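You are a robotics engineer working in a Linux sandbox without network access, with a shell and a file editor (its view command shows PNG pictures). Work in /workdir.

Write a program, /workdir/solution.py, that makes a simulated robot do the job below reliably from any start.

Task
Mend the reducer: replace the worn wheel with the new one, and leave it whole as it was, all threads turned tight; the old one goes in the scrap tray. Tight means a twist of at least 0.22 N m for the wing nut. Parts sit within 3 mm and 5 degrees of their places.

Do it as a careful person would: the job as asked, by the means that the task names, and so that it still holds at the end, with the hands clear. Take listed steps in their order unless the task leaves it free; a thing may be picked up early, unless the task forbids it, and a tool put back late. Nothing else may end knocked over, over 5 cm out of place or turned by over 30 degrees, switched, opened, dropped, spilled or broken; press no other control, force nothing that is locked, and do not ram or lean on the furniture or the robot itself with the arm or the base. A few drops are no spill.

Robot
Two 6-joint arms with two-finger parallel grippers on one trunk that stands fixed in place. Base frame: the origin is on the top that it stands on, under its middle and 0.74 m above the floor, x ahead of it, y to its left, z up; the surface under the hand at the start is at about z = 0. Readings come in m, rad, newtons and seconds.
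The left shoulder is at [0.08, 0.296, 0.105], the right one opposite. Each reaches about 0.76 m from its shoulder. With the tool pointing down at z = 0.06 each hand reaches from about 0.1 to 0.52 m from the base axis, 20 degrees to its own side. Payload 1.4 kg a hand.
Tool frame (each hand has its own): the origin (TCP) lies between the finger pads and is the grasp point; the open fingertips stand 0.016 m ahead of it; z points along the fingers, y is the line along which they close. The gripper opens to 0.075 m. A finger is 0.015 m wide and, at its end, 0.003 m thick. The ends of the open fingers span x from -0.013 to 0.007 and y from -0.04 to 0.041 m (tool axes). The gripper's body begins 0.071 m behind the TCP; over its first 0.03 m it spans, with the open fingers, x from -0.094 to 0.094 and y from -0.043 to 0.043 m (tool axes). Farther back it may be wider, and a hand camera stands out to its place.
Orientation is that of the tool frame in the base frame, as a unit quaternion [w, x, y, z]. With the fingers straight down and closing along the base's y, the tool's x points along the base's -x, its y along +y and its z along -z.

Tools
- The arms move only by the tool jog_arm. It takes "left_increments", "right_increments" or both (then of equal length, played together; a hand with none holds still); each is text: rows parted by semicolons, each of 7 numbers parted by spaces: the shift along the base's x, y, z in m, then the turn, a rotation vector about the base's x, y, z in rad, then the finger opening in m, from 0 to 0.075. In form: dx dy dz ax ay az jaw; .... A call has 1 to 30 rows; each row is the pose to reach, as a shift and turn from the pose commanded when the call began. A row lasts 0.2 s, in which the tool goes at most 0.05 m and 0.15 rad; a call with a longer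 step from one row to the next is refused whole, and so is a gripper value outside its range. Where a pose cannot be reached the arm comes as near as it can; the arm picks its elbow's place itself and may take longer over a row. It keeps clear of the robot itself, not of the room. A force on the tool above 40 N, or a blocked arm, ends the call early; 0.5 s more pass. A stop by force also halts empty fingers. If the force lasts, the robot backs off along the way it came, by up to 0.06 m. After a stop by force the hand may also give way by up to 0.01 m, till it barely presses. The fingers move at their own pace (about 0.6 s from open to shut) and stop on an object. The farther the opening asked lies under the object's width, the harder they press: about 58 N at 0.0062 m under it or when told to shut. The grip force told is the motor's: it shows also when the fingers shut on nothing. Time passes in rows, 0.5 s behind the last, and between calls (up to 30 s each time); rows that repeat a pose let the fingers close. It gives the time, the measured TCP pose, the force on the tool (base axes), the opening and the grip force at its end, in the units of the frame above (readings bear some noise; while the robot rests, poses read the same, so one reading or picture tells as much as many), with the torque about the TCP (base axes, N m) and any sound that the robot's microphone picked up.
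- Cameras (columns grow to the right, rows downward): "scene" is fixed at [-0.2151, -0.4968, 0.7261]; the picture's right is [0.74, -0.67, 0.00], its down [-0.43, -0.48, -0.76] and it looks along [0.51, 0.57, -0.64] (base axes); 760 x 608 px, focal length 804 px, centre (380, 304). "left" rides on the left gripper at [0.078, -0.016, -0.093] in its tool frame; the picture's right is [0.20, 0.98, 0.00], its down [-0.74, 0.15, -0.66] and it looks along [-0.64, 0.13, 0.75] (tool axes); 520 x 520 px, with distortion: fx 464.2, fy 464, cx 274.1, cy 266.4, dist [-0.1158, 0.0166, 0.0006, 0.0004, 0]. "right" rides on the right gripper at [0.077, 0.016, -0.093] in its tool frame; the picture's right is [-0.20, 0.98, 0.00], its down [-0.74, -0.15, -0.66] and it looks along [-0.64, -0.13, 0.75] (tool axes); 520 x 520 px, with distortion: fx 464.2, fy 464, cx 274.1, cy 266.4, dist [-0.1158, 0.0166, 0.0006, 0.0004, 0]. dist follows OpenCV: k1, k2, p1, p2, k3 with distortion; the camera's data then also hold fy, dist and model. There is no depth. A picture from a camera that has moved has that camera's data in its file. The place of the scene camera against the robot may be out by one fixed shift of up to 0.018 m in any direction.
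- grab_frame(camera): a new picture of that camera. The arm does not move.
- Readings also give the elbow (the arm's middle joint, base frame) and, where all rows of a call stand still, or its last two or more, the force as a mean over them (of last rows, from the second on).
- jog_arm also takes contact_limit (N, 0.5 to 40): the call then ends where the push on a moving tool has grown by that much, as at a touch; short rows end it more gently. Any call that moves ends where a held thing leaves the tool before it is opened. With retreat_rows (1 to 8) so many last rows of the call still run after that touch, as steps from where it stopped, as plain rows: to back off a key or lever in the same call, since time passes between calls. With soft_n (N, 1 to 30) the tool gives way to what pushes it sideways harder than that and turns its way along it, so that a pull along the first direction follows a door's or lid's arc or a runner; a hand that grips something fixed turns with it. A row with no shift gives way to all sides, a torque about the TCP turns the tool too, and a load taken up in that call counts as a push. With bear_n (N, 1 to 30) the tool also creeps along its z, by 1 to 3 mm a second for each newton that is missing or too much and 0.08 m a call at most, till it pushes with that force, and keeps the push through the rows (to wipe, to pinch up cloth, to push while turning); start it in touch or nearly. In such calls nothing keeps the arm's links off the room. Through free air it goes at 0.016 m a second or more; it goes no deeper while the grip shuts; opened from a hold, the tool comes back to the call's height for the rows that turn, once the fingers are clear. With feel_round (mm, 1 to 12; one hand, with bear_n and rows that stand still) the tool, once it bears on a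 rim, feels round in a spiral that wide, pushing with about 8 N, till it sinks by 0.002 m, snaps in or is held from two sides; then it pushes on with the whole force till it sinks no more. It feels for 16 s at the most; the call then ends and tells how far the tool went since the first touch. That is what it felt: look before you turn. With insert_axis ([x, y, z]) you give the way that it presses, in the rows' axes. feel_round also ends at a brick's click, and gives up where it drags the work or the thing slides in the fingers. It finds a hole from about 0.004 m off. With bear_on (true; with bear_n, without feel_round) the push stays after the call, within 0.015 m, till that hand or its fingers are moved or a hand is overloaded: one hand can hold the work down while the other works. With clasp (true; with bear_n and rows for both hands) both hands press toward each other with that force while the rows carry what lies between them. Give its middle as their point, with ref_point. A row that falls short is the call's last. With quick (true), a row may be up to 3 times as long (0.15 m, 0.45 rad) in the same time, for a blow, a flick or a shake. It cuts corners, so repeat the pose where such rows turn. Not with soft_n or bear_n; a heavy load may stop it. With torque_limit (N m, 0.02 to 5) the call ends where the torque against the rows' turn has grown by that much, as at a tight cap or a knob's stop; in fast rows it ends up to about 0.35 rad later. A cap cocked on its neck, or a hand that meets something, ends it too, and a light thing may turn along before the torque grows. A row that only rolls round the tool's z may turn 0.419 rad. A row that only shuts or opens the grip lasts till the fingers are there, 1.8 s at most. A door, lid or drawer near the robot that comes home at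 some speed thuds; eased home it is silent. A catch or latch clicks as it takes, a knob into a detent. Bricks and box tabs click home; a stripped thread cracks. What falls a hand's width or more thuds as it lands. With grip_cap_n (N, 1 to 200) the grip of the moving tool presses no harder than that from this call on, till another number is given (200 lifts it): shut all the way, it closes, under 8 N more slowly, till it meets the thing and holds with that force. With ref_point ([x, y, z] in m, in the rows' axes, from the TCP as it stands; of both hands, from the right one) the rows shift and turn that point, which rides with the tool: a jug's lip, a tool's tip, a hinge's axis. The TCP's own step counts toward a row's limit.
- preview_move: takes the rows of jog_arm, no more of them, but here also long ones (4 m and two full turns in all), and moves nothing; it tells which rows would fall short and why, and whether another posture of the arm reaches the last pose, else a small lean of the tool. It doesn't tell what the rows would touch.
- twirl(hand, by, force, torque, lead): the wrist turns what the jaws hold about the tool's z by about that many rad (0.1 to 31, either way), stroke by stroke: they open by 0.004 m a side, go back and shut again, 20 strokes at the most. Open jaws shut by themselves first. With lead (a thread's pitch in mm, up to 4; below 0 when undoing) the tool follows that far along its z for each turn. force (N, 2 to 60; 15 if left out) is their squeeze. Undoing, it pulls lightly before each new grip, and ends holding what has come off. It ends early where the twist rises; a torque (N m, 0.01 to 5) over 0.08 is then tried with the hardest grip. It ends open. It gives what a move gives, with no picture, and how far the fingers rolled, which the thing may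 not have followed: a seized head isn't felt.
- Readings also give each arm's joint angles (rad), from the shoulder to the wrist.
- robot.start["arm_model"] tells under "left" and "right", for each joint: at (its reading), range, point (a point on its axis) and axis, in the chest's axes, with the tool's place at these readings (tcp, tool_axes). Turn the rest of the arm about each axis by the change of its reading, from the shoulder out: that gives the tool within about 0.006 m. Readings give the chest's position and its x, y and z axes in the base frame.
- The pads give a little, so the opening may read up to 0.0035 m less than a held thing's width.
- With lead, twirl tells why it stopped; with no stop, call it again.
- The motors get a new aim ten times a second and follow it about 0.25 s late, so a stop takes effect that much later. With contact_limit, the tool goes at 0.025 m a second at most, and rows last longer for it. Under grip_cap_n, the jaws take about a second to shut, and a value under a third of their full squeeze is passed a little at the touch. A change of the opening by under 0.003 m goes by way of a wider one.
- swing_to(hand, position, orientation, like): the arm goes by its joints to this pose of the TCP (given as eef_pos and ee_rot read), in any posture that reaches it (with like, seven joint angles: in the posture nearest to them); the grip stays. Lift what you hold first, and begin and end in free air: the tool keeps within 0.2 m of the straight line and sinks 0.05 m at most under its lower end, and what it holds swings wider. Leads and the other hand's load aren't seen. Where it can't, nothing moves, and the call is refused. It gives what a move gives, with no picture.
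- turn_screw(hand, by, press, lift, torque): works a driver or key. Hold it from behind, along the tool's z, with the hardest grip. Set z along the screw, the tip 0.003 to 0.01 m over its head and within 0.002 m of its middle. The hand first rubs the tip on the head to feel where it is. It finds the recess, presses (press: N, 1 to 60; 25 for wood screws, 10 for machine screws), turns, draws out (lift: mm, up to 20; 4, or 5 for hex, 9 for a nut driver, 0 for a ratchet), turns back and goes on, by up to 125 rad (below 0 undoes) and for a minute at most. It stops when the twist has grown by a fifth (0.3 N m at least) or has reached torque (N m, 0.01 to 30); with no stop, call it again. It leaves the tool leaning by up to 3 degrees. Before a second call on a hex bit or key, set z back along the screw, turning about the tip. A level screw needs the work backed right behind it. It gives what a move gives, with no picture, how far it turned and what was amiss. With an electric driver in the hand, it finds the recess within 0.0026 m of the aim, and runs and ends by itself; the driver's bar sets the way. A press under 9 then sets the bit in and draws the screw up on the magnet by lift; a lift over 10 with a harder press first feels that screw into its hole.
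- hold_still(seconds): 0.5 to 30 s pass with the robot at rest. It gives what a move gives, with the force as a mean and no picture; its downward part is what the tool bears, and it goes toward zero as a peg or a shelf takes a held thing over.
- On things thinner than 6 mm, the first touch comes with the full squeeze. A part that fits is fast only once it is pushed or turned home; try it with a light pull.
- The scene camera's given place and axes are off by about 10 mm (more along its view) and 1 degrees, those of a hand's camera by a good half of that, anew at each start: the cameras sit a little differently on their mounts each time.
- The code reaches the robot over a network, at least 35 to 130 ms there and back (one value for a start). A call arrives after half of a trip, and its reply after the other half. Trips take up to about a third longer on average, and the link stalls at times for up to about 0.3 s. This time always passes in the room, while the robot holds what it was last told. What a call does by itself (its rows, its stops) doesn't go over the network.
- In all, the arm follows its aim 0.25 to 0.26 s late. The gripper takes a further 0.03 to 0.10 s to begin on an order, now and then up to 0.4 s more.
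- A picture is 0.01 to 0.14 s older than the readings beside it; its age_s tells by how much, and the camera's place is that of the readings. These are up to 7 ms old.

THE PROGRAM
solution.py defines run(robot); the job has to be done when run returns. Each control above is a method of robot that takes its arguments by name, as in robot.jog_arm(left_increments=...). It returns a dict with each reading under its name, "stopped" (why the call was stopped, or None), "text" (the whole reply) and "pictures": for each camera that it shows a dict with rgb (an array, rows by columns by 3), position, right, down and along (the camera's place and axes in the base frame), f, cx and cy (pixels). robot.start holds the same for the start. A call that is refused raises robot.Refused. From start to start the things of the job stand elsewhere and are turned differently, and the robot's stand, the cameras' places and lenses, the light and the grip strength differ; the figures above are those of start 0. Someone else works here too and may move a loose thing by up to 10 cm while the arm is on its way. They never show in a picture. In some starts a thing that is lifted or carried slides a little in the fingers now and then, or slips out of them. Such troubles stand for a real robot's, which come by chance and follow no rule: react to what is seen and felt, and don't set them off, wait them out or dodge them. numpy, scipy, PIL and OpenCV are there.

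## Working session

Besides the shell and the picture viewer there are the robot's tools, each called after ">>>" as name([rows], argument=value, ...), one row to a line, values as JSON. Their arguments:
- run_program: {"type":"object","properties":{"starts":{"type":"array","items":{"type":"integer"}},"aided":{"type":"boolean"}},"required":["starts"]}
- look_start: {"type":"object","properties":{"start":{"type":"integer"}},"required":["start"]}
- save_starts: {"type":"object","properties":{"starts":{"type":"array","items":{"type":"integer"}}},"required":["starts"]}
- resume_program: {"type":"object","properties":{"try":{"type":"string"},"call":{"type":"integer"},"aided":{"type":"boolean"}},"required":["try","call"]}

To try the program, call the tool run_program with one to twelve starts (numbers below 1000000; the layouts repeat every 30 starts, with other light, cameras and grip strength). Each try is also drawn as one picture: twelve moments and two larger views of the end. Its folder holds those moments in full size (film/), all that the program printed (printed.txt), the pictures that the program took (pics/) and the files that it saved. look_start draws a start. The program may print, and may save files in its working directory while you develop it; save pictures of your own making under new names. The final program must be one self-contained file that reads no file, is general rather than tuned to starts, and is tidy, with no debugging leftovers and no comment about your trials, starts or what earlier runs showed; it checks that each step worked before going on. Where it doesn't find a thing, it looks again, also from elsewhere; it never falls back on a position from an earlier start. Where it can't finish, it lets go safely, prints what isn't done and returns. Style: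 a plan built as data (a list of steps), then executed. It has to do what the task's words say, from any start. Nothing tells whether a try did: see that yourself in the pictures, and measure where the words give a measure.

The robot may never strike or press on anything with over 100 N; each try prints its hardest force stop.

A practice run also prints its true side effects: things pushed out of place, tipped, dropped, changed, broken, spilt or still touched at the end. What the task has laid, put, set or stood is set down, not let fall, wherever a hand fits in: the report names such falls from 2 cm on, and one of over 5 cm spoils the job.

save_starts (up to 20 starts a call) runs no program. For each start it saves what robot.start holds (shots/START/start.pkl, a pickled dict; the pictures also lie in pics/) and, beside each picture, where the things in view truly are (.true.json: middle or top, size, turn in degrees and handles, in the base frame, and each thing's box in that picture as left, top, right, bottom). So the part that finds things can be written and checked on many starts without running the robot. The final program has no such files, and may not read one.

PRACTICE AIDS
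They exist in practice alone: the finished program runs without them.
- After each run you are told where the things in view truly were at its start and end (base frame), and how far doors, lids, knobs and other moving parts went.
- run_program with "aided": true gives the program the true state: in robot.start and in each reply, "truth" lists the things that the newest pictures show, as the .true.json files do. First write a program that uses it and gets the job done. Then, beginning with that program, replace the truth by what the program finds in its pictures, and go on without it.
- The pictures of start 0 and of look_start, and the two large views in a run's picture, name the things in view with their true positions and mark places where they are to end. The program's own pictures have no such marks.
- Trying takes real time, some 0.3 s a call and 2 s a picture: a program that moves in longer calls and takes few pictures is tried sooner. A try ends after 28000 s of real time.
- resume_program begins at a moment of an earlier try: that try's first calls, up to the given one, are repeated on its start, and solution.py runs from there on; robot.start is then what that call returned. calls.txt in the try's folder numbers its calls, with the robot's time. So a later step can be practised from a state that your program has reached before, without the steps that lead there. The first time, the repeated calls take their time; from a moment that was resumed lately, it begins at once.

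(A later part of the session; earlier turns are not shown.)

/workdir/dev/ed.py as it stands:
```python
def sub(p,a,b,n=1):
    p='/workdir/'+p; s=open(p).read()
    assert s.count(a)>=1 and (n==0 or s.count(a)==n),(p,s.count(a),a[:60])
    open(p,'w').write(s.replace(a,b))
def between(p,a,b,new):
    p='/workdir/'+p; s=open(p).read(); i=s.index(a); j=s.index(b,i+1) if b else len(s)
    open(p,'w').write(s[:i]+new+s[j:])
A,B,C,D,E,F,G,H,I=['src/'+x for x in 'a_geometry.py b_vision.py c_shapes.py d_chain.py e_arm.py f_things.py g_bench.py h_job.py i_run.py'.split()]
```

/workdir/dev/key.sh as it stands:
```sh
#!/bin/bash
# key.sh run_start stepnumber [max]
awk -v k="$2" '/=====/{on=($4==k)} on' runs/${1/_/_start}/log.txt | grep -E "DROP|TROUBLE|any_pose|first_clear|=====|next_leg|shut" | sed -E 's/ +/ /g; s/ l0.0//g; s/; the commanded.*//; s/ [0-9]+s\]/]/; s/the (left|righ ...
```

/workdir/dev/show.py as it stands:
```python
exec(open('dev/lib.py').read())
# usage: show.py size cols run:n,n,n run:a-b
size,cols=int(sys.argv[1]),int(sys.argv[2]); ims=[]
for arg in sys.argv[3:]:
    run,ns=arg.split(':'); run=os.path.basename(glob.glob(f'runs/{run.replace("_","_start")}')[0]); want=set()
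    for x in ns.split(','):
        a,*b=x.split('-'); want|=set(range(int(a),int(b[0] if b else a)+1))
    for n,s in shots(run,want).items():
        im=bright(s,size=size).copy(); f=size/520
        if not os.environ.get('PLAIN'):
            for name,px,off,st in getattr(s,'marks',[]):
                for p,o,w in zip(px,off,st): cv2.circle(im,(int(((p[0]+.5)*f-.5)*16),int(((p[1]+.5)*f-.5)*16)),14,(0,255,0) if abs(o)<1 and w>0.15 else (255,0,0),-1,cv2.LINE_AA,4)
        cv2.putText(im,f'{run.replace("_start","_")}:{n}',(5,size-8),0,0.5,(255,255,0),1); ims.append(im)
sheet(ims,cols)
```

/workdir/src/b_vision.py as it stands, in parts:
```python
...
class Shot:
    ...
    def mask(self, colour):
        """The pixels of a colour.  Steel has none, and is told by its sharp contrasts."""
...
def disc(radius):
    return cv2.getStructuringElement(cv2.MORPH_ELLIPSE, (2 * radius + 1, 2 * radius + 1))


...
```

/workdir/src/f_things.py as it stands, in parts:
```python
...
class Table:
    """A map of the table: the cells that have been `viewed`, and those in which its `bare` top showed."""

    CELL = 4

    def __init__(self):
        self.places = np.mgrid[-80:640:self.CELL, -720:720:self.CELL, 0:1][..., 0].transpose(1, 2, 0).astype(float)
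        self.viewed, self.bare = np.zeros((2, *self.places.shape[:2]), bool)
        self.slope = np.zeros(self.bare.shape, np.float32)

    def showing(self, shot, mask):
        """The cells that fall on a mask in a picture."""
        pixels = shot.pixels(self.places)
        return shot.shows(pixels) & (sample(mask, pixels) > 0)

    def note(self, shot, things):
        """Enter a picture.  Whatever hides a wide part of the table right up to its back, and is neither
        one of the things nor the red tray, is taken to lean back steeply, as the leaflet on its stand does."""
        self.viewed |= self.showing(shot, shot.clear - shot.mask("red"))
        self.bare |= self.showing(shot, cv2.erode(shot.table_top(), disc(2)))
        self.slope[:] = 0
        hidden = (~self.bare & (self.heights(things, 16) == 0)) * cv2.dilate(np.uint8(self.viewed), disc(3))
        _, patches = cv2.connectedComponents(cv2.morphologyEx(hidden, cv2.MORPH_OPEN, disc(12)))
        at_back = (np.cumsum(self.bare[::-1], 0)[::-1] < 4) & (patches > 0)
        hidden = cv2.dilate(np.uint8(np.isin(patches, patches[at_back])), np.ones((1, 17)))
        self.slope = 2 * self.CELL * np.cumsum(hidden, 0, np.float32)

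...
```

View /workdir/pics/a.png

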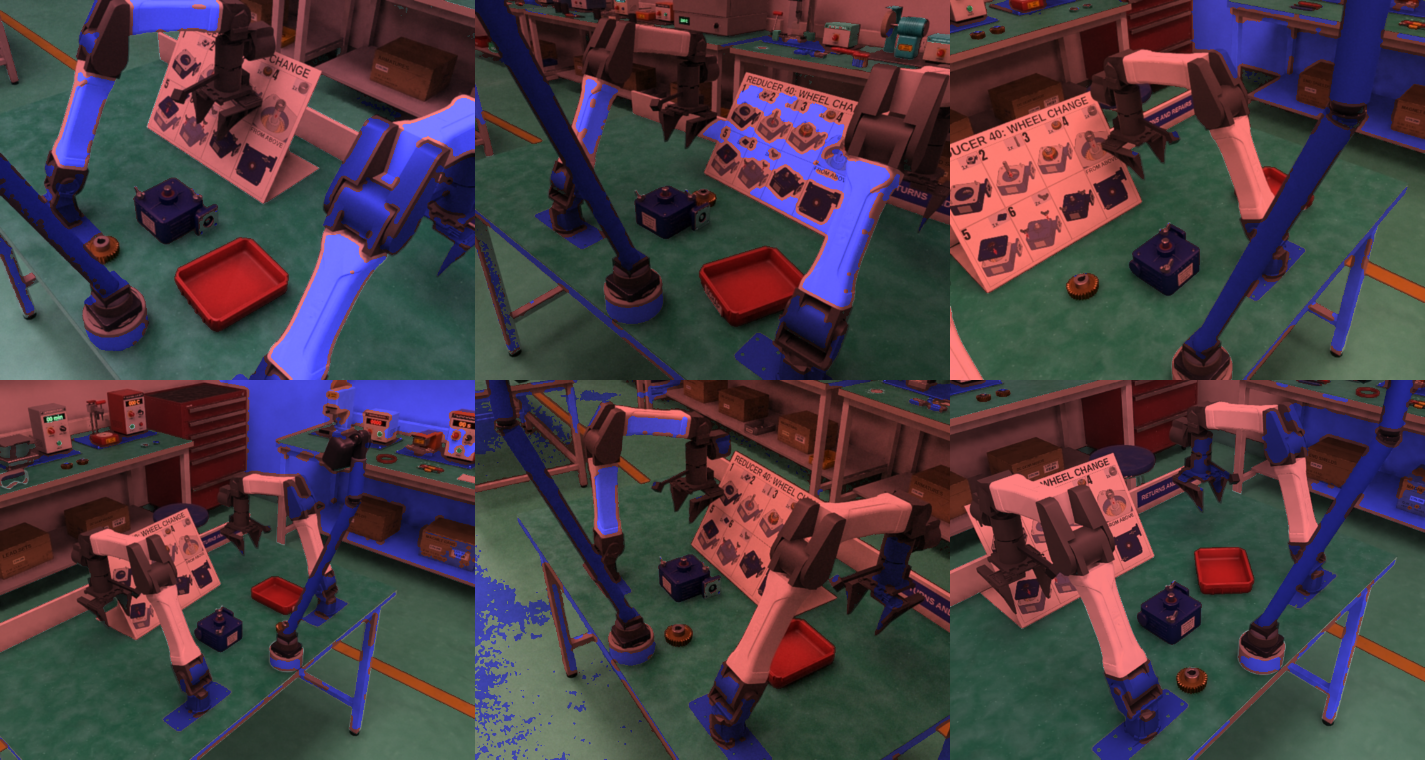

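```bash
cd /workdir && python3 - <<'E'
exec(open('/workdir/dev/ed.py').read())
sub(F,'''    """A map of the table: the cells that have been `viewed`, and those in which its `bare` top showed."""''',
'''    """A map of the table: the cells that have been `viewed`, those in which its `bare` top showed,
    and those of them in which it was plainly `green`."""''')
sub(F,'''        self.viewed, self.bare = np.zeros((2, *self.places.shape[:2]), bool)''','''        self.viewed, self.bare, self.green = np.zeros((3, *self.places.shape[:2]), bool)''')
sub(F,'''        self.slope[:] = 0
        hidden = (~self.bare &''','''        self.green |= self.showing(shot, cv2.erode(shot.mask("green"), disc(2)))
        self.slope[:] = 0
        hidden = (~self.green &''')
sub(F,'np.cumsum(self.bare[::-1], 0)','np.cumsum(self.green[::-1], 0)')
E
for s in 270 279; do echo == $s; dev/key.sh 038_$s 10 30; done; echo; dev/key.sh 038_293 10 30; grep -n TROUBLE runs/038_start281/log.txt; cat dev/ctx.sh; cat dev/harness.py
```

```text
== 270
[239] ===== 10 fit the new wheel
[267] next_leg cost 0.8 grip 190 goal [220.1 159.1 18. ] y-178.4 reducer new wheel [ 68.7 167.2 -0.7] y99.1
[274] shut left hand [ 68.4 168.1 33.5] y-71.1 l0.2 w 29.3 calls 1 new wheel [ 68.5 167.2 0.1] y98.9
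[278] !!!! TROUBLE the new wheel has tipped in the fingers
[280] first_clear hand [112.7 73.4 32.4] y-80.0 l20.0 w 29.3 cost 0.08 of best 0.08 part tilt 1
[298] next_leg cost 0.5 grip 180 goal [220.1 159.1 18. ] y-178.3 reducer new wheel [113.1 71.3 0.1] y91.6
[306] shut left hand [113.2 72.5 34.8] y-88.4 l0.4 w 29.3 calls 1 new wheel [113.1 71. 0.5] y91.5
== 279
[254] ===== 10 fit the new wheel
[275] next_leg cost 4.2 grip 180 goal [237.9 145.6 18. ] y-179.6 reducer new wheel [116.5 155.1 -0.1] y131.7
[281] shut left hand [115.7 154.6 34.1] y-48.1 l0.4 w 29.3 calls 1 new wheel [116. 154.8 0.1] y131.6
[285] !!!! TROUBLE the new wheel has slipped
[287] first_clear hand [128.1 51.9 34.1] y-80.0 w 29.3 cost 0.01 of best 0.01 part tilt 0
[303] next_leg cost 0.2 grip 160 goal [237.9 145.5 18. ] y-179.7 reducer new wheel [127.6 52.3 0.1] y98.9
[309] shut left hand [126.8 52.8 34.6] y-101.4 l0.1 w 29.5 calls 1 new wheel [126.8 52.4 0.7] y98.7

[291] ===== 10 fit the new wheel
[318] next_leg cost 3.1 grip 180 goal [223.6 54.2 18. ] y-179.2 reducer new wheel [ 65.1 157.6 -0.2] y45.3
[332] !!!! TROUBLE the left hand does not get to its place
[361] next_leg cost 7.1 grip 230 goal [223.7 54.2 18. ] y-179.2 reducer new wheel [ 65.5 157.8 -0.3] y45.4
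[368] !!!! TROUBLE the left hand does not get to its place
[397] next_leg cost 8.1 grip 180 goal [223.7 54.1 18. ] y-179.2 reducer new wheel [ 65.3 157.5 -0. ] y45.2
[452] first_clear hand [ 64.4 155.3 34.1] y-104.9 l20.0 w 29.3 cost 0.21 of best 0.01 part tilt 20
[458] shut left hand [ 64.6 156.8 36.4] y-104.9 l20.7 w 29.2 calls 1 new wheel [ 65. 159.2 0.9] y45.0 l0.6
[460] first_clear hand [104.5 57.3 34.5] y-80.0 l20.0 w 29.3 cost 0.06 of best 0.06 part tilt 0
[474] next_leg cost 2.0 grip 210 goal [223.7 54.1 18. ] y-179.2 reducer new wheel [104.8 57. 0.1] y70.4
[483] shut left hand [104.1 58.6 33.9] y-79.7 l0.4 w 29.2 calls 1 new wheel [104.3 56.9 0.5] y70.3
229:[274 406s]   !!!! TROUBLE the spacer has slipped
233:[275 407s]  !!!! TROUBLE the left arm was stopped: stopped in row 2 (left hand): the held thing left the tool; the commanded pose is now the measured one
#!/bin/bash
# ctx.sh run_start pattern before after [max]
grep -v preview_move runs/${1/_/_start}/log.txt | grep -m${5:-1} -B$3 -A$4 -E "$2" | sed -E 's/ +/ /g; s/ l0.0//g; s/; the commanded.*//' | cut -c1-185


import pickle, os, time, traceback
np.set_printoptions(precision=1,suppress=True,linewidth=200)
class Rec:
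    def __init__(s,robot,n=0): s.r=robot; s.start=robot.start; s.Refused=robot.Refused; s.n=n; s.truth=robot.start.get('truth'); s.t=0; s.last=robot.start
    def __getattr__(s,name):
        if name.startswith('__'): raise AttributeError(name)
        def f(**kw):
            try: r=getattr(s.r,name)(**kw)
            finally: s.n+=1
            if 'truth' in r and name=='grab_frame': s.truth=r['truth']
            if 't' in r: s.t=r['t']; s.last=r
            x=[l for l in r['text'].split('\n') if not l.startswith(('t:','left_','right_','chest','taken','every row')) and 'joints allow' not in l and not l.startswith('stops so far')]
            if x or r['stopped']: log(f'! {name}:',' / '.join(x)[:300])
            return r
        return f
REC=[None]; K=[0]; FITS=[]; DEPTH=[0]; T0=time.time(); LOG=[None]; JOB=[None]; MOVES=[]
def log(*a):
    if LOG[0] is None: LOG[0]=open('log.txt','a')
    print('[%d %.0fs]'%(REC[0].n,REC[0].t)+' '*DEPTH[0],*a,file=LOG[0],flush=True)
_tr=Trouble.__init__
def tinit(s,*a): _tr(s,*a); log('!!!! TROUBLE',*a)
Trouble.__init__=tinit
def ps(T): return 'None' if T is None else '%s y%.1f l%.1f'%(T[:3,3],yaw_of(T)/DEG,min(lean_of(T),np.pi-lean_of(T))/DEG)
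_fit=Fit.__init__
def fit_init(s,sights,*a,**k): _fit(s,sights,*a,**k); s._s=sights; FITS.append(s); del FITS[:-12]
Fit.__init__=fit_init
def draw(fit,name):
    shot,shape,T,others=fit._s(fit.x)[-1]
    rows,px,nm=traced(shot,shape,T,others)
    if not hasattr(shot,'marks'): shot.marks=[]
    if len(px): shot.marks.append((name,px,*nearest_edges(shot,px,nm,2)))
TN={'first wing nut':'wing nut','second wing nut':'wing nut','cover':'side cover','spacer':'steel spacer','reducer':'keyed shaft'}
def tru(th):
    ts=[t for t in REC[0].truth or [] if t['name']==TN.get(th.name,th.name) and 'centre' in t]
    if not ts or th.at is None: return ''
    t=min(ts,key=lambda t:norm(np.array(t['centre'])*1000-th.at[:3,3]))
    return ' TRUE [%.0f %.0f %.0f] y%s l%s'%(t['centre'][0]*1000,t['centre'][1]*1000,t['foot_top_z'][0]*1000,t['yaw'],t['tilt'])
def watch(cls,name,fits=False,before=False):
    if not hasattr(cls,name): return
    f=getattr(cls,name)
    def g(s,*a,**k):
        th=next((x for x in a if isinstance(x,Thing)),None)
        if name in('check_hold','feed','let_go','set_down','slide_on','draw_off'): th=s.held
        if name in('sight','orient'): th=s.reducer
        if before: log(name,th.name if th else '',*[ps(x) for x in a if isinstance(x,np.ndarray) and x.shape==(4,4)],*['%.2f'%x for x in a if np.isscalar(x)],'...')
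        if fits: FITS.clear()
        DEPTH[0]+=1; n0=REC[0].n
        try: r=f(s,*a,**k)
        except Trouble:
            if fits and FITS: draw(max(FITS,key=lambda f:f.score),name); log(name,'failed','/'.join('%.2f'%f.score for f in FITS),tru(th) if th else '')
            raise
        finally: DEPTH[0]-=1
        o=[name,'' if r is None or isinstance(r,(Shot,Fit)) else r if not isinstance(r,Leg) else 'cost %.1f grip %.0f goal %s %s'%(r.cost,r.grip/DEG,ps(r.goal),r.carrier and r.carrier.name)]
        if fits and FITS:
            b=max(FITS,key=lambda f:f.score); draw(b,name); o.append('sc '+'/'.join('%.2f'%f.score for f in FITS[:6])+' n%d'%b.count)
            if name=='find_mount': o.append(b.x[:3])
        if name=='feed': o.append('to %.1f calls %d'%(a[0][2,3],REC[0].n-n0))
        if name=='spin': o.append('by %.2f M %.2f w %.1f'%(a[1],s.arm.twist,s.arm.width))
        if name in('shut','travel'): o.append('%s hand %s w %.1f calls %d'%(s.arm.side,ps(s.arm.at),s.arm.width,REC[0].n-n0))
        if name=='check_hold': o.append('local %s rot %s'%(th.local[:3,3],th.local[:2,2]/DEG))
        if name=='calibrate': e=s.arm.errors; o.append('%s err %s %s %s'%(s.arm.side,e[:6]/DEG,e[6:9],e[9:12]/DEG))
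        if th is not None: o.append('%s %s%s'%(th.name,ps(th.at),tru(th) if fits else ''))
        log(*o); return r
    setattr(cls,name,g)
for n in('sight','orient','recognise','follow','on_peg'): watch(Bench,n,True)
watch(Arm,'find_mount',True); watch(Fitter,'check_hold',True)
for n in('calibrate','find'): watch(Bench,n,before=True)
watch(Bench,'travel')
watch(Bench,'survey',before=True); watch(Bench,'fell_back')
for n in('take','set_down','slide_on','recover','stand_up','lay_down'): watch(Fitter,n,before=True)
watch(Bench,'vacant'); watch(Fitter,'slide_reducer',before=True)
for n in('stroke_for','next_leg','grasp','feed','spin','let_go','shut'): watch(Fitter,n)
_any=any_pose
def any_pose(views,patches,part):
    fit=_any(views,patches,part); draw(fit,'any'); keep=part.local; part.local=fit.at
    log('any_pose sc %.2f n%d tilt %.0f'%(fit.score,fit.count,lean_of(fit.at)/DEG),apply(fit.at,[0,0,15]),tru(part)); part.local=keep; return fit
_fc=Fitter.first_clear
def first_clear(s,part,holds):
    T,w=_fc(s,part,holds); log('first_clear hand',ps(T),'w',w,'cost %.2f of best %.2f'%(next(h[0] for h in holds if h[1] is T),min(h[0] for h in holds)),'part tilt %.0f'%(lean_of(T@part.local if s.held else pose(R=DOWN)@inv(T)@part.at)/DEG)); return T,w
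Fitter.first_clear=first_clear
_kt=key_turn
def key_turn(shot,T):
    a=_kt(shot,T); log('key_turn %.0f'%(a/DEG),'seat %.0f'%(yaw_of(T)/DEG),tru(JOB[0].reducer)); return a
_drive=Arm.drive
def drive(s,path,**k):
    q0=s.q
    try: return _drive(s,path,**k)
    finally: MOVES.append(dict(n=REC[0].n,side=s.side,q0=q0,path=path[-3:],q=s.q,aim=s.chain.solve(s.aim,s.q),weight=s.load[2],droop=s.droop.copy(),free=s.free,F=REC[0].last.get(s.side+'_force')))
Arm.drive=drive
_snap=Arm.snap
def snap(s,*a,**k):
    shot=_snap(s,*a,**k); shot.n=REC[0].n; shot.mount=s.mount; shot.truth=REC[0].truth; shot.q=s.q; shot.side=s.side; shot.width=s.width
    shot.things={t.name:t.at for t in JOB[0].things}; SHOTS.append(shot); flush(3); return shot
Arm.snap=snap; SHOTS=[]
_init=Shot.__init__
def init(s,p): _init(s,p); s.picture=p
Shot.__init__=init
def flush(keep=0):
    while len(SHOTS)>keep:
        s=SHOTS.pop(0); d={k:v for k,v in s.__dict__.items() if k not in('rgb','responses','clear','picture')}
        d['picture']={**s.picture,'rgb':cv2.imencode('.jpg',np.asarray(s.picture['rgb']),[cv2.IMWRITE_JPEG_QUALITY,95])[1]}; d['clear']=cv2.imencode('.png',s.clear)[1]
        with open('shots.pkl','ab') as f: pickle.dump(d,f)
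class P(pickle.Pickler):
    def persistent_id(s,o): return 'robot' if isinstance(o,Rec) else ('cls',o.__name__) if isinstance(o,type) and globals().get(o.__name__) is o and o.__module__==__name__ else None
class U(pickle.Unpickler):
    def persistent_load(s,i): return REC[0] if i=='robot' else globals()[i[1]]
def save(job,k):
    import gzip
    with gzip.open(f'ck_{REC[0].n}.pkl','wb') as f: P(f).dump((job,k))
def load(run,n):
    import gzip
    REC[0].n=n; return U(gzip.open(f'/workdir/runs/{run}/ck_{n}.pkl','rb')).load()
RESUME=None; UNTIL=99
def main(robot):
    job,k0=load(*RESUME) if RESUME else (Fitter(robot),0); JOB[0]=job
    for k,(name,action,*args) in list(enumerate(make_plan(job)))[k0:UNTIL]:
        save(job,k); log('=====',k,name)
        if 'attempt' in globals():
            if not attempt(job,name,action,*args): print('GAVE UP'); attempt(job,'let go',job.give_up); break
        else: action(*args)
    print('end: call %d, %.0f s (real %.0f)'%(robot.n,robot.t,time.time()-T0))
def run(robot):
    REC[0]=Rec(robot)
    try: main(REC[0])
    except Exception: print(traceback.format_exc()[-900:]); log(traceback.format_exc())
    finally: flush(); pickle.dump(MOVES,open('moves.pkl','wb'))
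```

```bash
cd /workdir && dev/ctx.sh 038_270 'TROUBLE' 7 5; echo; dev/ctx.sh 038_279 'TROUBLE' 6 6; echo;  dev/ctx.sh 038_281 'TROUBLE' 6 22; echo; dev/ctx.sh 038_293 'TROUBLE' 6 1 2; python3 dev/show.py 380 4 038_270:276,278 038_279:283,285
```

```text
[274 384s] shut left hand [ 68.4 168.1 33.5] y-71.1 l0.2 w 29.3 calls 1 new wheel [ 68.5 167.2 0.1] y98.9
[274 384s] grasp new wheel [ 68.5 167.2 0.1] y98.9
[276 386s] check_hold sc 0.84/0.84/0.84/0.83/0.82/0.84 n177 local [-0.9 -0.2 33.1] rot [0.2 0.2] new wheel [ 68.5 167.4 10.7] y98.9 l0.2 TRUE [69 161 10] y97.0 l0
[276 386s] take new wheel [ 68.5 167.4 10.7] y98.9 l0.2
[276 386s] slide_on new wheel [220.1 159.1 18. ] y-178.4 ...
[277 390s] travel left hand [219.4 159.5 136.4] y11.9 l0.4 w 29.0 calls 1
[278 390s] check_hold sc 0.30/0.57/0.60/0.55/0.67/0.53 n173 local [-8.5 -0.2 31. ] rot [20.3 0. ] new wheel [227.7 161.2 105.4] y-175.9 l20.7 TRUE [224 151 90] y-179.0 l21
[278 390s] !!!! TROUBLE the new wheel has tipped in the fingers
[278 390s] recover ...
[279 392s] lay_down ...
[280 392s] first_clear hand [112.7 73.4 32.4] y-80.0 l20.0 w 29.3 cost 0.08 of best 0.08 part tilt 1
[280 392s] set_down new wheel [112. 76. 0.4] y91.6 l0.7 ...
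[283 398s] travel left hand [112.7 71.8 43.6] y-80.1 l19.8 w 29.0 calls 3

[281 415s] shut left hand [115.7 154.6 34.1] y-48.1 l0.4 w 29.3 calls 1 new wheel [116. 154.8 0.1] y131.6
[281 415s] grasp new wheel [116. 154.8 0.1] y131.6
[283 417s] check_hold sc 0.84/0.84/0.83/0.84/0.81/0.84 n173 local [ 0.1 -0.1 33.9] rot [0.4 0.1] new wheel [115.7 155.7 10.5] y131.4 l0.2 TRUE [98 159 10] y131.0 l0
[283 417s] take new wheel [115.7 155.7 10.5] y131.4 l0.2
[283 417s] slide_on new wheel [237.9 145.6 18. ] y-179.6 ...
[284 420s] travel left hand [239.8 146.8 137.4] y0.9 l0.8 w 29.3 calls 1
[285 420s] !!!! TROUBLE the new wheel has slipped
[285 420s] check_hold failed 0.38/0.40/0.45/0.50/0.53/0.38 TRUE [222 151 101] y175.0 l1
[285 420s] recover ...
[286 421s] lay_down ...
[287 421s] first_clear hand [128.1 51.9 34.1] y-80.0 w 29.3 cost 0.01 of best 0.01 part tilt 0
[287 421s] set_down new wheel [128. 52. 0.2] y99.5 l0.4 ...
[288 426s] travel left hand [128.6 52.3 44.4] y-79.7 l0.1 w 29.3 calls 1

[270 400s] feed True to 81.1 calls 1 spacer [185.7 138.1 81.9] y0.0 l0.3
[271 401s] feed True to 93.0 calls 1 spacer [184.7 138.1 92.7] y0.2
[272 401s] check_hold sc 0.80/0.82/0.71/0.69/0.83/0.83 n60 local [ 0.5 -0.1 16.6] rot [0.1 0.3] spacer [184.7 138. 93.4] y0.2 TRUE [194 138 94] y-90.0 l0
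[272 401s] take spacer [184.7 138. 93.4] y0.2
[272 401s] set_down spacer [144. 504. 0.] y120.0 ...
[273 406s] travel left hand [144.5 503.3 30.7] y70.0 l0.7 w 11.5 calls 1
[274 406s] !!!! TROUBLE the spacer has slipped
[274 406s] check_hold failed 0.38/0.81/0.84/0.74/0.65/0.63 TRUE [155 503 0] y30.0 l0
[274 406s] recover ...
[275 407s] ! jog_arm: stopped in row 2 (left hand): the held thing left the tool
[275 407s] !!!! TROUBLE the left arm was stopped: stopped in row 2 (left hand): the held thing left the tool
[275 407s] recover ...
[279 412s] travel left hand [144.6 500.2 113.8] y69.8 l0.3 w 22.9 calls 1
[279 412s] recover 
[279 412s] find spacer ...
[280 414s] travel left hand [134.9 480.5 72.5] y67.5 l0.5 w 74.7 calls 1
[281 414s] recognise True sc 0.94/0.94 n83 spacer [145.1 502.3 1.1] y119.9 TRUE [155 503 0] y30.0 l0
[281 414s] find True spacer [145.1 502.3 1.1] y119.9
[281 414s] ===== 9 put the worn wheel in the scrap tray
[281 414s] find scrap tray ...
[282 418s] travel left hand [229.8 343.6 146.3] y14.5 l0.6 w 74.7 calls 1
[283 420s] travel right hand [ 227.6 -177.1 151. ] y36.5 l0.3 w 74.7 calls 1
[284 420s] recognise True sc 0.77/0.77/0.77/0.77/0.77/0.77 n289 scrap tray [ 272.7 -140.2 -2.7] y-73.5 TRUE [289 -135 0] y-74.0 l0
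[284 420s] find True scrap tray [ 272.7 -140.2 -2.7] y-73.5
[285 424s] travel right hand [ 230.8 -347.1 145.8] y-14.1 l0.5 w 74.7 calls 1
[286 426s] travel left hand [161.4 166.4 118.2] y-52.3 l0.3 w 74.7 calls 1
[287 426s] sight True sc 0.93 n188 reducer [185.2 137.7 0. ] y0.1 TRUE [194 138 4] y-180.0 l0
[287 426s] on_peg True sc 0.57/0.44/0.57 n160 worn wheel [185.2 137.7 17.6] y0.5 TRUE [194 138 18] y180.0 l0
[291 426s] next_leg cost 4.9 grip 310 goal [ 272.7 -140.2 1.3] y86.5 scrap tray worn wheel [185.2 137.7 17.6] y0.5

[327 472s] ! jog_arm: left hand out of reach, approached as far as the arm can: row 1 (row 1: the arm would meet the robot's body; short by 0.01 m and 0.017 rad)
[328 473s] ! jog_arm: left hand out of reach, approached as far as the arm can: row 1 (row 1: the arm would meet the robot's body; short by 0.011 m and 0.017 rad)
[329 474s] ! jog_arm: left hand out of reach, approached as far as the arm can: row 1 (row 1: the arm would meet the robot's body; short by 0.011 m and 0.017 rad)
[330 474s] ! jog_arm: left hand out of reach, approached as far as the arm can: row 1 (row 1: the arm would meet the robot's body; short by 0.01 m and 0.017 rad)
[331 475s] ! jog_arm: left hand out of reach, approached as far as the arm can: row 1 (row 1: the arm would meet the robot's body; short by 0.01 m and 0.017 rad)
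[332 476s] ! jog_arm: left hand out of reach, approached as far as the arm can: row 1 (row 1: the arm would meet the robot's body; short by 0.011 m and 0.017 rad)
[332 476s] !!!! TROUBLE the left hand does not get to its place
[332 476s] recover ...
--
[362 491s] travel left hand [ 64.1 157.5 58.3] y-85.6 l0.4 w 45.0 calls 1
[363 491s] follow True sc 0.82 n215 new wheel [ 66.2 157.7 -0.3] y45.4 TRUE [63 155 0] y44.0 l0
[365 492s] follow True sc 0.79 n202 new wheel [ 65.4 157.7 0.3] y45.3 TRUE [63 155 0] y44.0 l0
[366 493s] ! jog_arm: left hand out of reach, approached as far as the arm can: row 1 (row 1: the arm would meet the robot's body; short by 0.004 m and 0.0 rad)
[367 494s] ! jog_arm: left hand out of reach, approached as far as the arm can: row 1 (row 1: the arm would meet the robot's body; short by 0.012 m and 0.017 rad)
[368 495s] ! jog_arm: left hand out of reach, approached as far as the arm can: row 1 (row 1: the arm would meet the robot's body; short by 0.012 m and 0.017 rad)
[368 495s] !!!! TROUBLE the left hand does not get to its place
[368 495s] recover ...
```

View /workdir/pics/a.png

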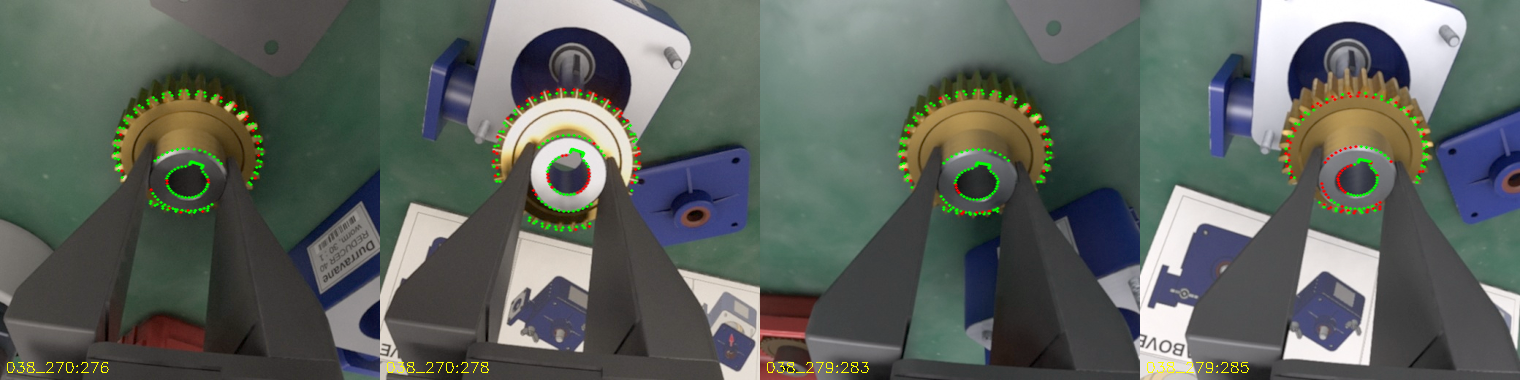

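```bash
cd /workdir && for d in runs/0[23]*_start*; do s=${d##*start}; if [ -f $d/printed.txt ]; then t=$(grep -E "tipped|slipped|left the tool" $d/printed.txt | cut -d: -f1,2 | sort | uniq | tr '\n' ';' | cut -c1-150); if [ -n "$t" ] && ! grep -q DROP $d/log.txt 2>/dev/null; then echo "$((s%30)) $(basename $d) $t"; fi; fi; done | sort -n; echo; for d in runs/0[23]*_start*; do s=${d##*start}; m=$((s%30)); if [ $m = 0 -o $m = 9 ]; then echo -n "$(basename $d):$(grep -c '=====' $d/log.txt 2>/dev/null) "; fi; done; python3 dev/moved.py 038
```

```text
0 035_start240 fit the new wheel: the new wheel has tipped in the fingers;
0 038_start270 fit the new wheel: the new wheel has tipped in the fingers;
2 035_start242 fit the new wheel: the left arm was stopped;
4 022_start4     raise Trouble(f"the {part.name} has slipped");<run_path>.Trouble: the worn wheel has slipped;
6 029_start96 fit the new wheel: the right arm was stopped;put the worn wheel in the scrap tray: the right arm was stopped;
9 037_start69 why: the left arm was stopped;
9 038_start279 fit the new wheel: the new wheel has slipped;
11 038_start281 take off the spacer: the left arm was stopped;take off the spacer: the spacer has slipped;
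12 029_start102 fit the new wheel: the left arm was stopped;
14 034_start224 fit the new wheel: the left arm was stopped;fit the new wheel: the new wheel has slipped;take off the cover: the left arm was stopped;
22 030_start142 take off the cover: the left arm was stopped;
23 023_start53 put the worn wheel in the scrap tray: the left arm was stopped;
24 030_start144 take off the cover: the left arm was stopped;

023_start30:17 024_start69:19 031_start150:9 031_start159:9 035_start240: 035_start249: 036_start240:5 036_start249:5 036_start69:5 037_start240:5 037_start249:5 037_start69:5 038_start270:19 038_start279:19 038_start309:19 runs/038_start264 side cover 207-209 [-83, -32, 0, 5]
runs/038_start265 
runs/038_start266 
runs/038_start267 
runs/038_start268 
runs/038_start269 
runs/038_start270 
runs/038_start273 side cover 75-90 [32, -11, 0, 0]; reducer housing 75-90 [32, -11, 0, 0]; side cover 259-262 [-88, 10, 0, -2]; new wheel 596-609 [-29, 11, 0, 2]; side cover 596-609 [-29, 11, 0, 2]; reducer housing 596-609 [-29, 11, 0, 2]
runs/038_start279 
runs/038_start281 side cover 92-111 [24, -62, 0, 0]; reducer housing 92-111 [24, -62, 0, 0]; new wheel 605-618 [-15, 44, 0, -2]; side cover 605-618 [-15, 44, 0, -3]; reducer housing 605-618 [-15, 44, 0, -3]; new wheel 626-636 [-5, 20, 0, 0]; side cover 626-636 [-6, 20, 0, 1]; reducer housing 626-636 [-6, 20, 0, 1]
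runs/038_start293 
runs/038_start309 
```

```bash
cd /workdir && cat src/e_arm.py
```

```text
METRES = np.array([1e-3, 1e-3, 1e-3, 1, 1, 1, 1e-3])
STIFFNESS = 1e3 * np.array([120, 120, 120, 15, 15, 10])         # N mm per radian
FRICTION = 1e-3 * np.array([5.5, 10, 10, 6.5, 7, 6.5])          # how far each joint trails its aim
PLAY = DEG * np.array([0.15, 0.04, 0.02, 0.04, 0.03, 0.04])     # how far each link trails its motor
PLAY_SPREAD = DEG * np.array([0.12, 0.07, 0.07, 0.1, 0.1, 0.1])
ERROR_SPREAD = np.r_[DEG * np.array([1, 0.7, 1, 3, 3, 4]), 16, 16, 5, DEG * np.array([0.6, 1.2, 4]), PLAY_SPREAD]
SLIDE = [6, 7, 11]      # the errors that look the same as a shift and a turn of the reducer


def hand_pose(x, y, z, yaw, pitch=0.0):
    """The tool pointing down, its camera looking along `yaw`; `pitch` lifts the camera's side."""
    return pose([x, y, z], rz(yaw) @ DOWN @ rot([0, pitch, 0]))


class Arm:
    """One arm.  It learns from pictures where its tool truly is (`at`).  `errors` holds the
    offsets of its joints, a shift and turn of the whole arm about `pivot`, and the joints' play."""

    def __init__(self, robot, side):
        self.robot, self.side = robot, side
        self.chain = Chain(robot.start, side)
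        self.foot = self.chain.points[0, :2]
        self.pivot, self.calibrated = upright(*self.foot), False
        self.errors, self.doubt = np.zeros(18), np.diag(ERROR_SPREAD ** 2)
        self.q = self.chain.at
        self.note(robot.start)
        self.mount = inv(self.read) @ Shot(robot.start["pictures"][side]).camera
        self.aim, self.jaw = self.read, min(self.width, 75)
        self.droop, self.learning, self.load = np.zeros(6), 0.6, np.zeros(3)
        self.free = self.aim_known = True

    def note(self, reply):
        """Take in the readings of a reply."""
        def reading(name):
            return np.array(reply[f"{self.side}_{name}"], float)
        self.read = pose(1000 * reading("eef_pos"), Rotation.from_quat(np.roll(reading("ee_rot"), -1)).as_matrix())
        self.width, self.twist = 1000 * float(reading("grip_width")), reading("moment")[2]
        told = reading("joint angles")[JOINTS]
        q = self.chain.solve(self.read, told)
        q = told if q is None else q
        moved, self.q = q - self.q, q
        kept = np.r_[np.ones(12), 0.95 * np.exp(-np.abs(moved) / 0.015)]
        self.errors = kept * self.errors - np.r_[np.zeros(12), (1 - kept[12:]) * PLAY * np.tanh(moved / 0.004)]
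        drift = np.r_[np.full(6, (0.03 * DEG) ** 2 * norm(moved[:5])), np.zeros(6)]
        self.doubt = self.doubt * np.outer(kept, kept) + np.diag(np.r_[drift, (1 - kept[12:] ** 2) * PLAY_SPREAD ** 2])

    def frame(self, errors):
        return nudged(self.pivot, errors[6:12]) @ inv(self.pivot)

    def tool(self, errors):
        return self.frame(errors) @ self.chain.forward(self.q + errors[:6] + errors[12:])[0]

    @property
    def at(self):
        return self.tool(self.errors)

    def distance(self, T):
        return norm(T[:2, 3] - self.foot)

    def bearing(self, T):
        return angle_of(T[:2, 3] - self.foot)

    def wrist_points(self, T):
        """Points on the wrist's motor, which stands out away from the foot, when the tool is at T."""
        wrist = T @ pose([-44, 0, -166])
        across, along = np.r_[heading(self.bearing(wrist) + np.pi / 2), 0], T[:3, 2]
        return wrist[:3, 3] + box((0, 50, 85), (-32, 32), (0, 32)) @ [unit(np.cross(along, across)), across, along]

    def joints_for(self, T):
        """The readings at which the tool is truly at T, or None if it is out of reach."""
        first, last, bearing = self.chain.axes[0, 2], self.chain.axes[5, 2], self.bearing(T)
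        guess = [first * bearing, 0.2, 1.7, 1.2, 1.57, last * wrap(yaw_of(T) - bearing)]
        q = self.chain.solve(inv(self.frame(self.errors)) @ T, guess)
        if q is None:
            return None
        q = q - self.errors[:6] - self.errors[12:]
        return q if np.all((q > self.chain.range[:, 0] + 0.03) & (q < self.chain.range[:, 1] - 0.03)) else None

    def leaning(self, T):
        """Pose T, leaning outward as far as it takes to bring it within reach."""
        axis = np.r_[heading(self.bearing(T) - np.pi / 2), 0]
        leans = (nudged(T, np.r_[0, 0, 0, lean * axis]) for lean in np.arange(0, 0.6, 0.03))
        return next((L for L in leans if self.joints_for(L) is not None), T)

    def rows(self, aims):
        """The argument of jog_arm for a list of commanded poses, each with its opening."""
        rows, turn = [], np.zeros(3)
        for aim, jaw in aims:
            step = gap(aim, self.aim)
            turn = min(step[3:], step[3:] - 2 * np.pi * unit(step[3:]), key=lambda way: norm(way - turn))
            rows.append(" ".join(f"{value:.6f}" for value in np.r_[step[:3], turn, jaw] * METRES))
        return {f"{self.side}_increments": "; ".join(rows)}

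    def barred(self, path, jaw):
        """The indices of those joint waypoints at which the arm, coming from above, would meet the robot."""
        first = self.frame(self.errors) @ self.chain.forward(path[0] + self.errors[:6])[0]
        above = self.joints_for(self.leaning(hand_pose(*first[:2, 3], 130, yaw_of(first))))
        approach = [] if above is None else [(self.q + above) / 2, above]
        reply = self.robot.preview_move(**self.rows([(self.chain.forward(q)[0], jaw) for q in approach + path]))
        short = re.search(r"fall short: rows? ([\d, ]+)", reply["text"])
        rows = [int(row) - 1 - len(approach) for row in re.findall(r"\d+", short.group(1))] if short else []
        return [row for row in rows if row >= 0]

    def send(self, aims, **options):
        """Play commanded poses; tells whether the robot took all of them."""
        reply = self.robot.jog_arm(**self.rows(aims), **options)
        self.note(reply)
        self.aim, self.jaw = aims[-1]
        whole = not reply["stopped"] and "out of reach" not in reply["text"]
        if not whole:
            self.aim, self.aim_known = self.chain.forward(self.q + self.sag(self.q))[0], False
        if reply["stopped"]:
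            raise Trouble(f"the {self.side} arm was stopped: {reply['stopped']}")
        return whole

    def sag(self, q):
        """How far each joint hangs behind its aim under the arm's weight and the force that it exerts."""
        tool, points, axes = self.chain.forward(q)
        return self.droop + np.cross(axes, tool[:3, 3] - points) @ self.load / STIFFNESS

    def drive(self, path, pace=35.0, free=True, quick=False):
        """Follow joint waypoints at `pace` mm a row, aiming past each by what friction holds back.
        A plain number is a new opening; at the path's start it also eases the arm's pressure.
        free: the hand touches nothing."""
        start = self.chain.solve(self.aim, self.q)
        aim, jaw, before, q, aims = self.q if start is None else start, self.jaw, self.q, self.q, []
        wind = np.clip(aim - q - self.sag(q), -FRICTION, FRICTION)
        excess = (aim - q - self.sag(q) - wind) * (free and self.free)
        for goal in path:
            if np.isscalar(goal):
                if not aims:
                    aim, wind = q + self.sag(q), np.zeros(6)
                aims += [(self.chain.forward(aim)[0], opening) for opening in (jaw, goal)]
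                jaw = goal
                continue
            wind += (FRICTION * np.sign(goal - q) - wind) * (1 - np.exp(-np.abs(goal - q) / 0.004))
            excess *= np.exp(-np.abs(goal - q) / 0.03)
            end = np.clip(goal + self.sag(goal) + wind + excess, *(self.chain.range + [0.013, -0.013]).T)
            way = [self.chain.forward(between)[0] for between in np.linspace(aim, end, 5)]
            steps = np.array([gap(b, a) for a, b in zip(way, way[1:])])
            count = 4 * max(norm(steps[:, :3]).max() / pace, norm(steps[:, 3:]).max() / (0.42 if quick else 0.14))
            aims += [(self.chain.forward(between)[0], jaw) for between in np.linspace(aim, end, int(count) + 2)[1:]]
            aim, before, q = end, q, goal
        self.free = False
        whole = all(self.send(aims[k:k + 30], quick=quick) for k in range(0, len(aims), 30))
        if whole and free:
            self.learn(aim, self.q - before)
        return whole

    def learn(self, aim, moved):
        """After a move through free air, correct the droop; or the aim, if the robot had changed it."""
        surprise = (1 - np.exp(-(moved / 0.01) ** 2)) * (aim - self.q - FRICTION * np.sign(moved) - self.sag(self.q))
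        if self.aim_known:
            self.droop = self.droop + self.learning * surprise
            self.learning = max(0.2, self.learning * (0.65 + 0.35 * np.exp(-(moved[1:3] / 0.01) ** 2).mean()))
        else:
            self.aim, self.learning = self.chain.forward(aim - surprise)[0], 0.6
        self.free = self.aim_known = True

    def go(self, *poses, within=None, **options):
        """Take the tool through these true poses; tells whether the robot took all of them.
        With `within`, correct it till it is that near the last."""
        path, droop = [T if np.isscalar(T) else self.joints_for(T) for T in poses], self.droop
        if any(q is None for q in path):
            raise Trouble(f"the {self.side} arm cannot reach a pose")
        whole = self.drive(path, **options)
        if within:
            for attempt in range(8):
                if not within * (1 + 0.1 * attempt) < self.miss(poses[-1]) < (within + 4 if attempt > 1 else np.inf):
                    break
                self.go(poses[-1])
            if self.miss(poses[-1]) > within + 2:
                self.droop, self.learning = droop, 0.7
                raise Trouble(f"the {self.side} hand does not get to its place")
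        return whole

    def back_out(self):
        """Take a step back along the tool or, if the robot's body bars that, up and to some side."""
        place = self.at[:3, 3] * [1, 1, 0]
        outward = unit(place - np.r_[self.foot, 0])
        for way in (-self.at[:3, 2], UP + unit(place), UP + outward, UP - outward, unit(place)):
            T = pose(25 * way) @ self.at
            if self.joints_for(T) is None or self.go(T, pace=10):
                return

    def miss(self, T):
        error = gap(T, self.at)
        return max(norm(error[:2]), 0.6 * abs(error[2]), 50 * norm(error[3:]))

    def snap(self):
        """A picture from the hand's camera, with the fingers marked."""
        shot = Shot(self.robot.grab_frame(camera=self.side)["pictures"][self.side])
        shot.camera = self.at @ self.mount
        for body in finger_shape(self.width).bodies:
            shot.cover(apply(inv(self.mount), body), 3)
        shot.clear[465:] = 0
        return shot

    def find_mount(self):
        """Measure where the camera sits on the hand, from the fingers at three openings."""
        views, told = [], self.mount
        for jaw in (30, 55, 75):
            self.go(jaw)
            shot, shape = self.snap(), finger_shape(self.width)
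            shot.clear[:465] = 1
            views.append((shot, shape))
        guesses = [raised(inv(told), depth) for depth in np.arange(-16, 17, 2.0)]
        fits = []
        for _, k, shift in slide(shot, [traced(shot, shape, T)[1:] for T in guesses], 64)[:3]:
            seen = nudged(guesses[k], np.r_[shift * guesses[k][2, 3] / shot.K[0, 0], 0, 0, 0, 0])
            fits.append(Fit(lambda x: [(*view, inv(nudged(told, x)), ()) for view in views],
                            [5, 5, 5] + [0.3 * DEG] * 3, (12, 8, 5, 3, 2, 2), gap(inv(seen), told)))
        best = max(fits, key=lambda fit: fit.score)
        if best.score > 0.6:
            self.mount = nudged(told, best.x)
        return best.score > 0.6

    def sight(self, shot, shape, T, others, slip=0.3, search=0):
        """Correct the arm's errors by a picture of a shape that stands at T, give or take `slip`.
        search: how many pixels off it may show.  Tells whether it was seen."""
        def seen(errors):
            return inv(self.tool(errors) @ self.mount) @ T

        def sights(x):
            return [(shot, shape, expected @ nudged(np.eye(4), root @ x) @ inv(centre), others)]
        centre, doubt = pose([0, 0, 55]), self.doubt.copy()
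        doubt[SLIDE, SLIDE] += np.square([slip, slip, slip / 80])
        expected = seen(self.errors) @ centre
        J = np.transpose([gap(inv(expected) @ seen(self.errors + 1e-5 * e) @ centre, np.eye(4)) / 1e-5
                          for e in np.eye(18)])
        floor = np.diag(np.r_[0.08, 0.08, 0.15, np.full(3, 0.08 * DEG)] ** 2)
        root = np.linalg.cholesky(4 * J @ doubt @ J.T + 9 * floor)
        if search:
            guesses = [raised(seen(self.errors), depth) @ upright(0, 0, 0, turn * DEG)
                       for turn in range(-15, 16, 3) for depth in (-14, 0, 14)]
            starts = [gap(inv(expected) @ swung(shot, guesses[k], centre[:3, 3], shift) @ centre, np.eye(4))
                      for _, k, shift in slide(shot, [traced(shot, shape, G, others)[1:] for G in guesses], search)[:3]]
            fit = max((Fit(sights, np.ones(6), (12, 8, 6, 4, 3, 2, 2), np.linalg.solve(root, start))
                       for start in starts), key=lambda fit: fit.score)
        else:
            fit = Fit(sights, np.ones(6))
        if fit.score < 0.6 or fit.count < (60 if search else 12):
            return False
        noise = root @ np.linalg.inv(fit.information / 2 + 1e-3 * np.eye(6)) @ root.T + floor
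        gain = doubt @ J.T @ np.linalg.inv(J @ doubt @ J.T + noise)
        measured, prior = expected @ nudged(np.eye(4), root @ fit.x), self.errors
        for _ in range(4):
            left = gap(inv(seen(self.errors) @ centre) @ measured, np.eye(4))
            self.errors = prior + gain @ (left + J @ (self.errors - prior))
        doubt = (np.eye(18) - gain @ J) @ doubt
        self.doubt, shot.camera = (doubt + doubt.T) / 2, self.at @ self.mount
        return True

    def shed_slide(self):
        """Drop the errors that a move of the reducer explains; gives that move."""
        before = self.frame(self.errors)
        self.errors[SLIDE] = 0
        return self.frame(self.errors) @ inv(before)
```

```bash
cd /workdir && grep -E "^ *(277)\b" runs/038_start270/calls.txt | cut -c1-1500; grep -E "^ *(284)\b" runs/038_start279/calls.txt | cut -c1-1500; head -3 runs/038_start279/calls.txt | cut -c1-200; grep -n "def housing_shape" -A22 src/c_shapes.py
```

```text
277 390.3 s jog_arm
284 420.2 s jog_arm
1 0.8 s grab_frame
2 3.8 s jog_arm
3 3.9 s grab_frame
36:def housing_shape():
37-    """The open reducer; its origin is on the table under the shaft."""
38-    shape = Shape().line(rounded_square(51.13, 10.2, 52), 3, True).circle(33.88, 52, count=64)
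39-    shape.circle(6, 90.2, seen_from=1).circle(7.5, 88.6, seen_from=-1)
40-    shape.line([(-52.3, -22.2, 10.15), (-52.3, 22.2, 10.15), (-52.3, 22.2, 42.8), (-52.3, -22.2, 42.8)],
41-               3, True, [-1, 0, -0.2])
42-    for k in range(4):
43-        corner = [(x, y, z) for x, y in [(0, 49), (49, 0), (51, 45), (45, 51)] for z in (0, 51)]
44-        for wall in (corner, box((34.5, 51.5), (-43, 43), (0, 51))):
45-            shape.body(wall @ rz(k * np.pi / 2).T)
46-    for at in STUDS:
47-        shape.post(3, 52, 71, at)
48-    return shape.post(7.5, 20, 88.7).body(box((17, 66), (-76, -50), (0, 48)))
49-
50-
51-def cover_shape(holes=True):
52-    shape = Shape().line(rounded_square(51.95, 11, 10), 3, True).circle(12.87, 26, count=32).circle(9.45, 26)
53-    shape.circle(19, 25.15, seen_from=1).circle(18.87, 10, seen_from=1)
54-    for at in (STUDS + DOWELS) * holes:
55-        shape.circle(3.3, 9.65, at, 16)
56-    return shape.post(19, 10, 25).body(rounded_square(51.9, 10.2, 3), rounded_square(51.9, 10.2, 9))
57-
58-
```

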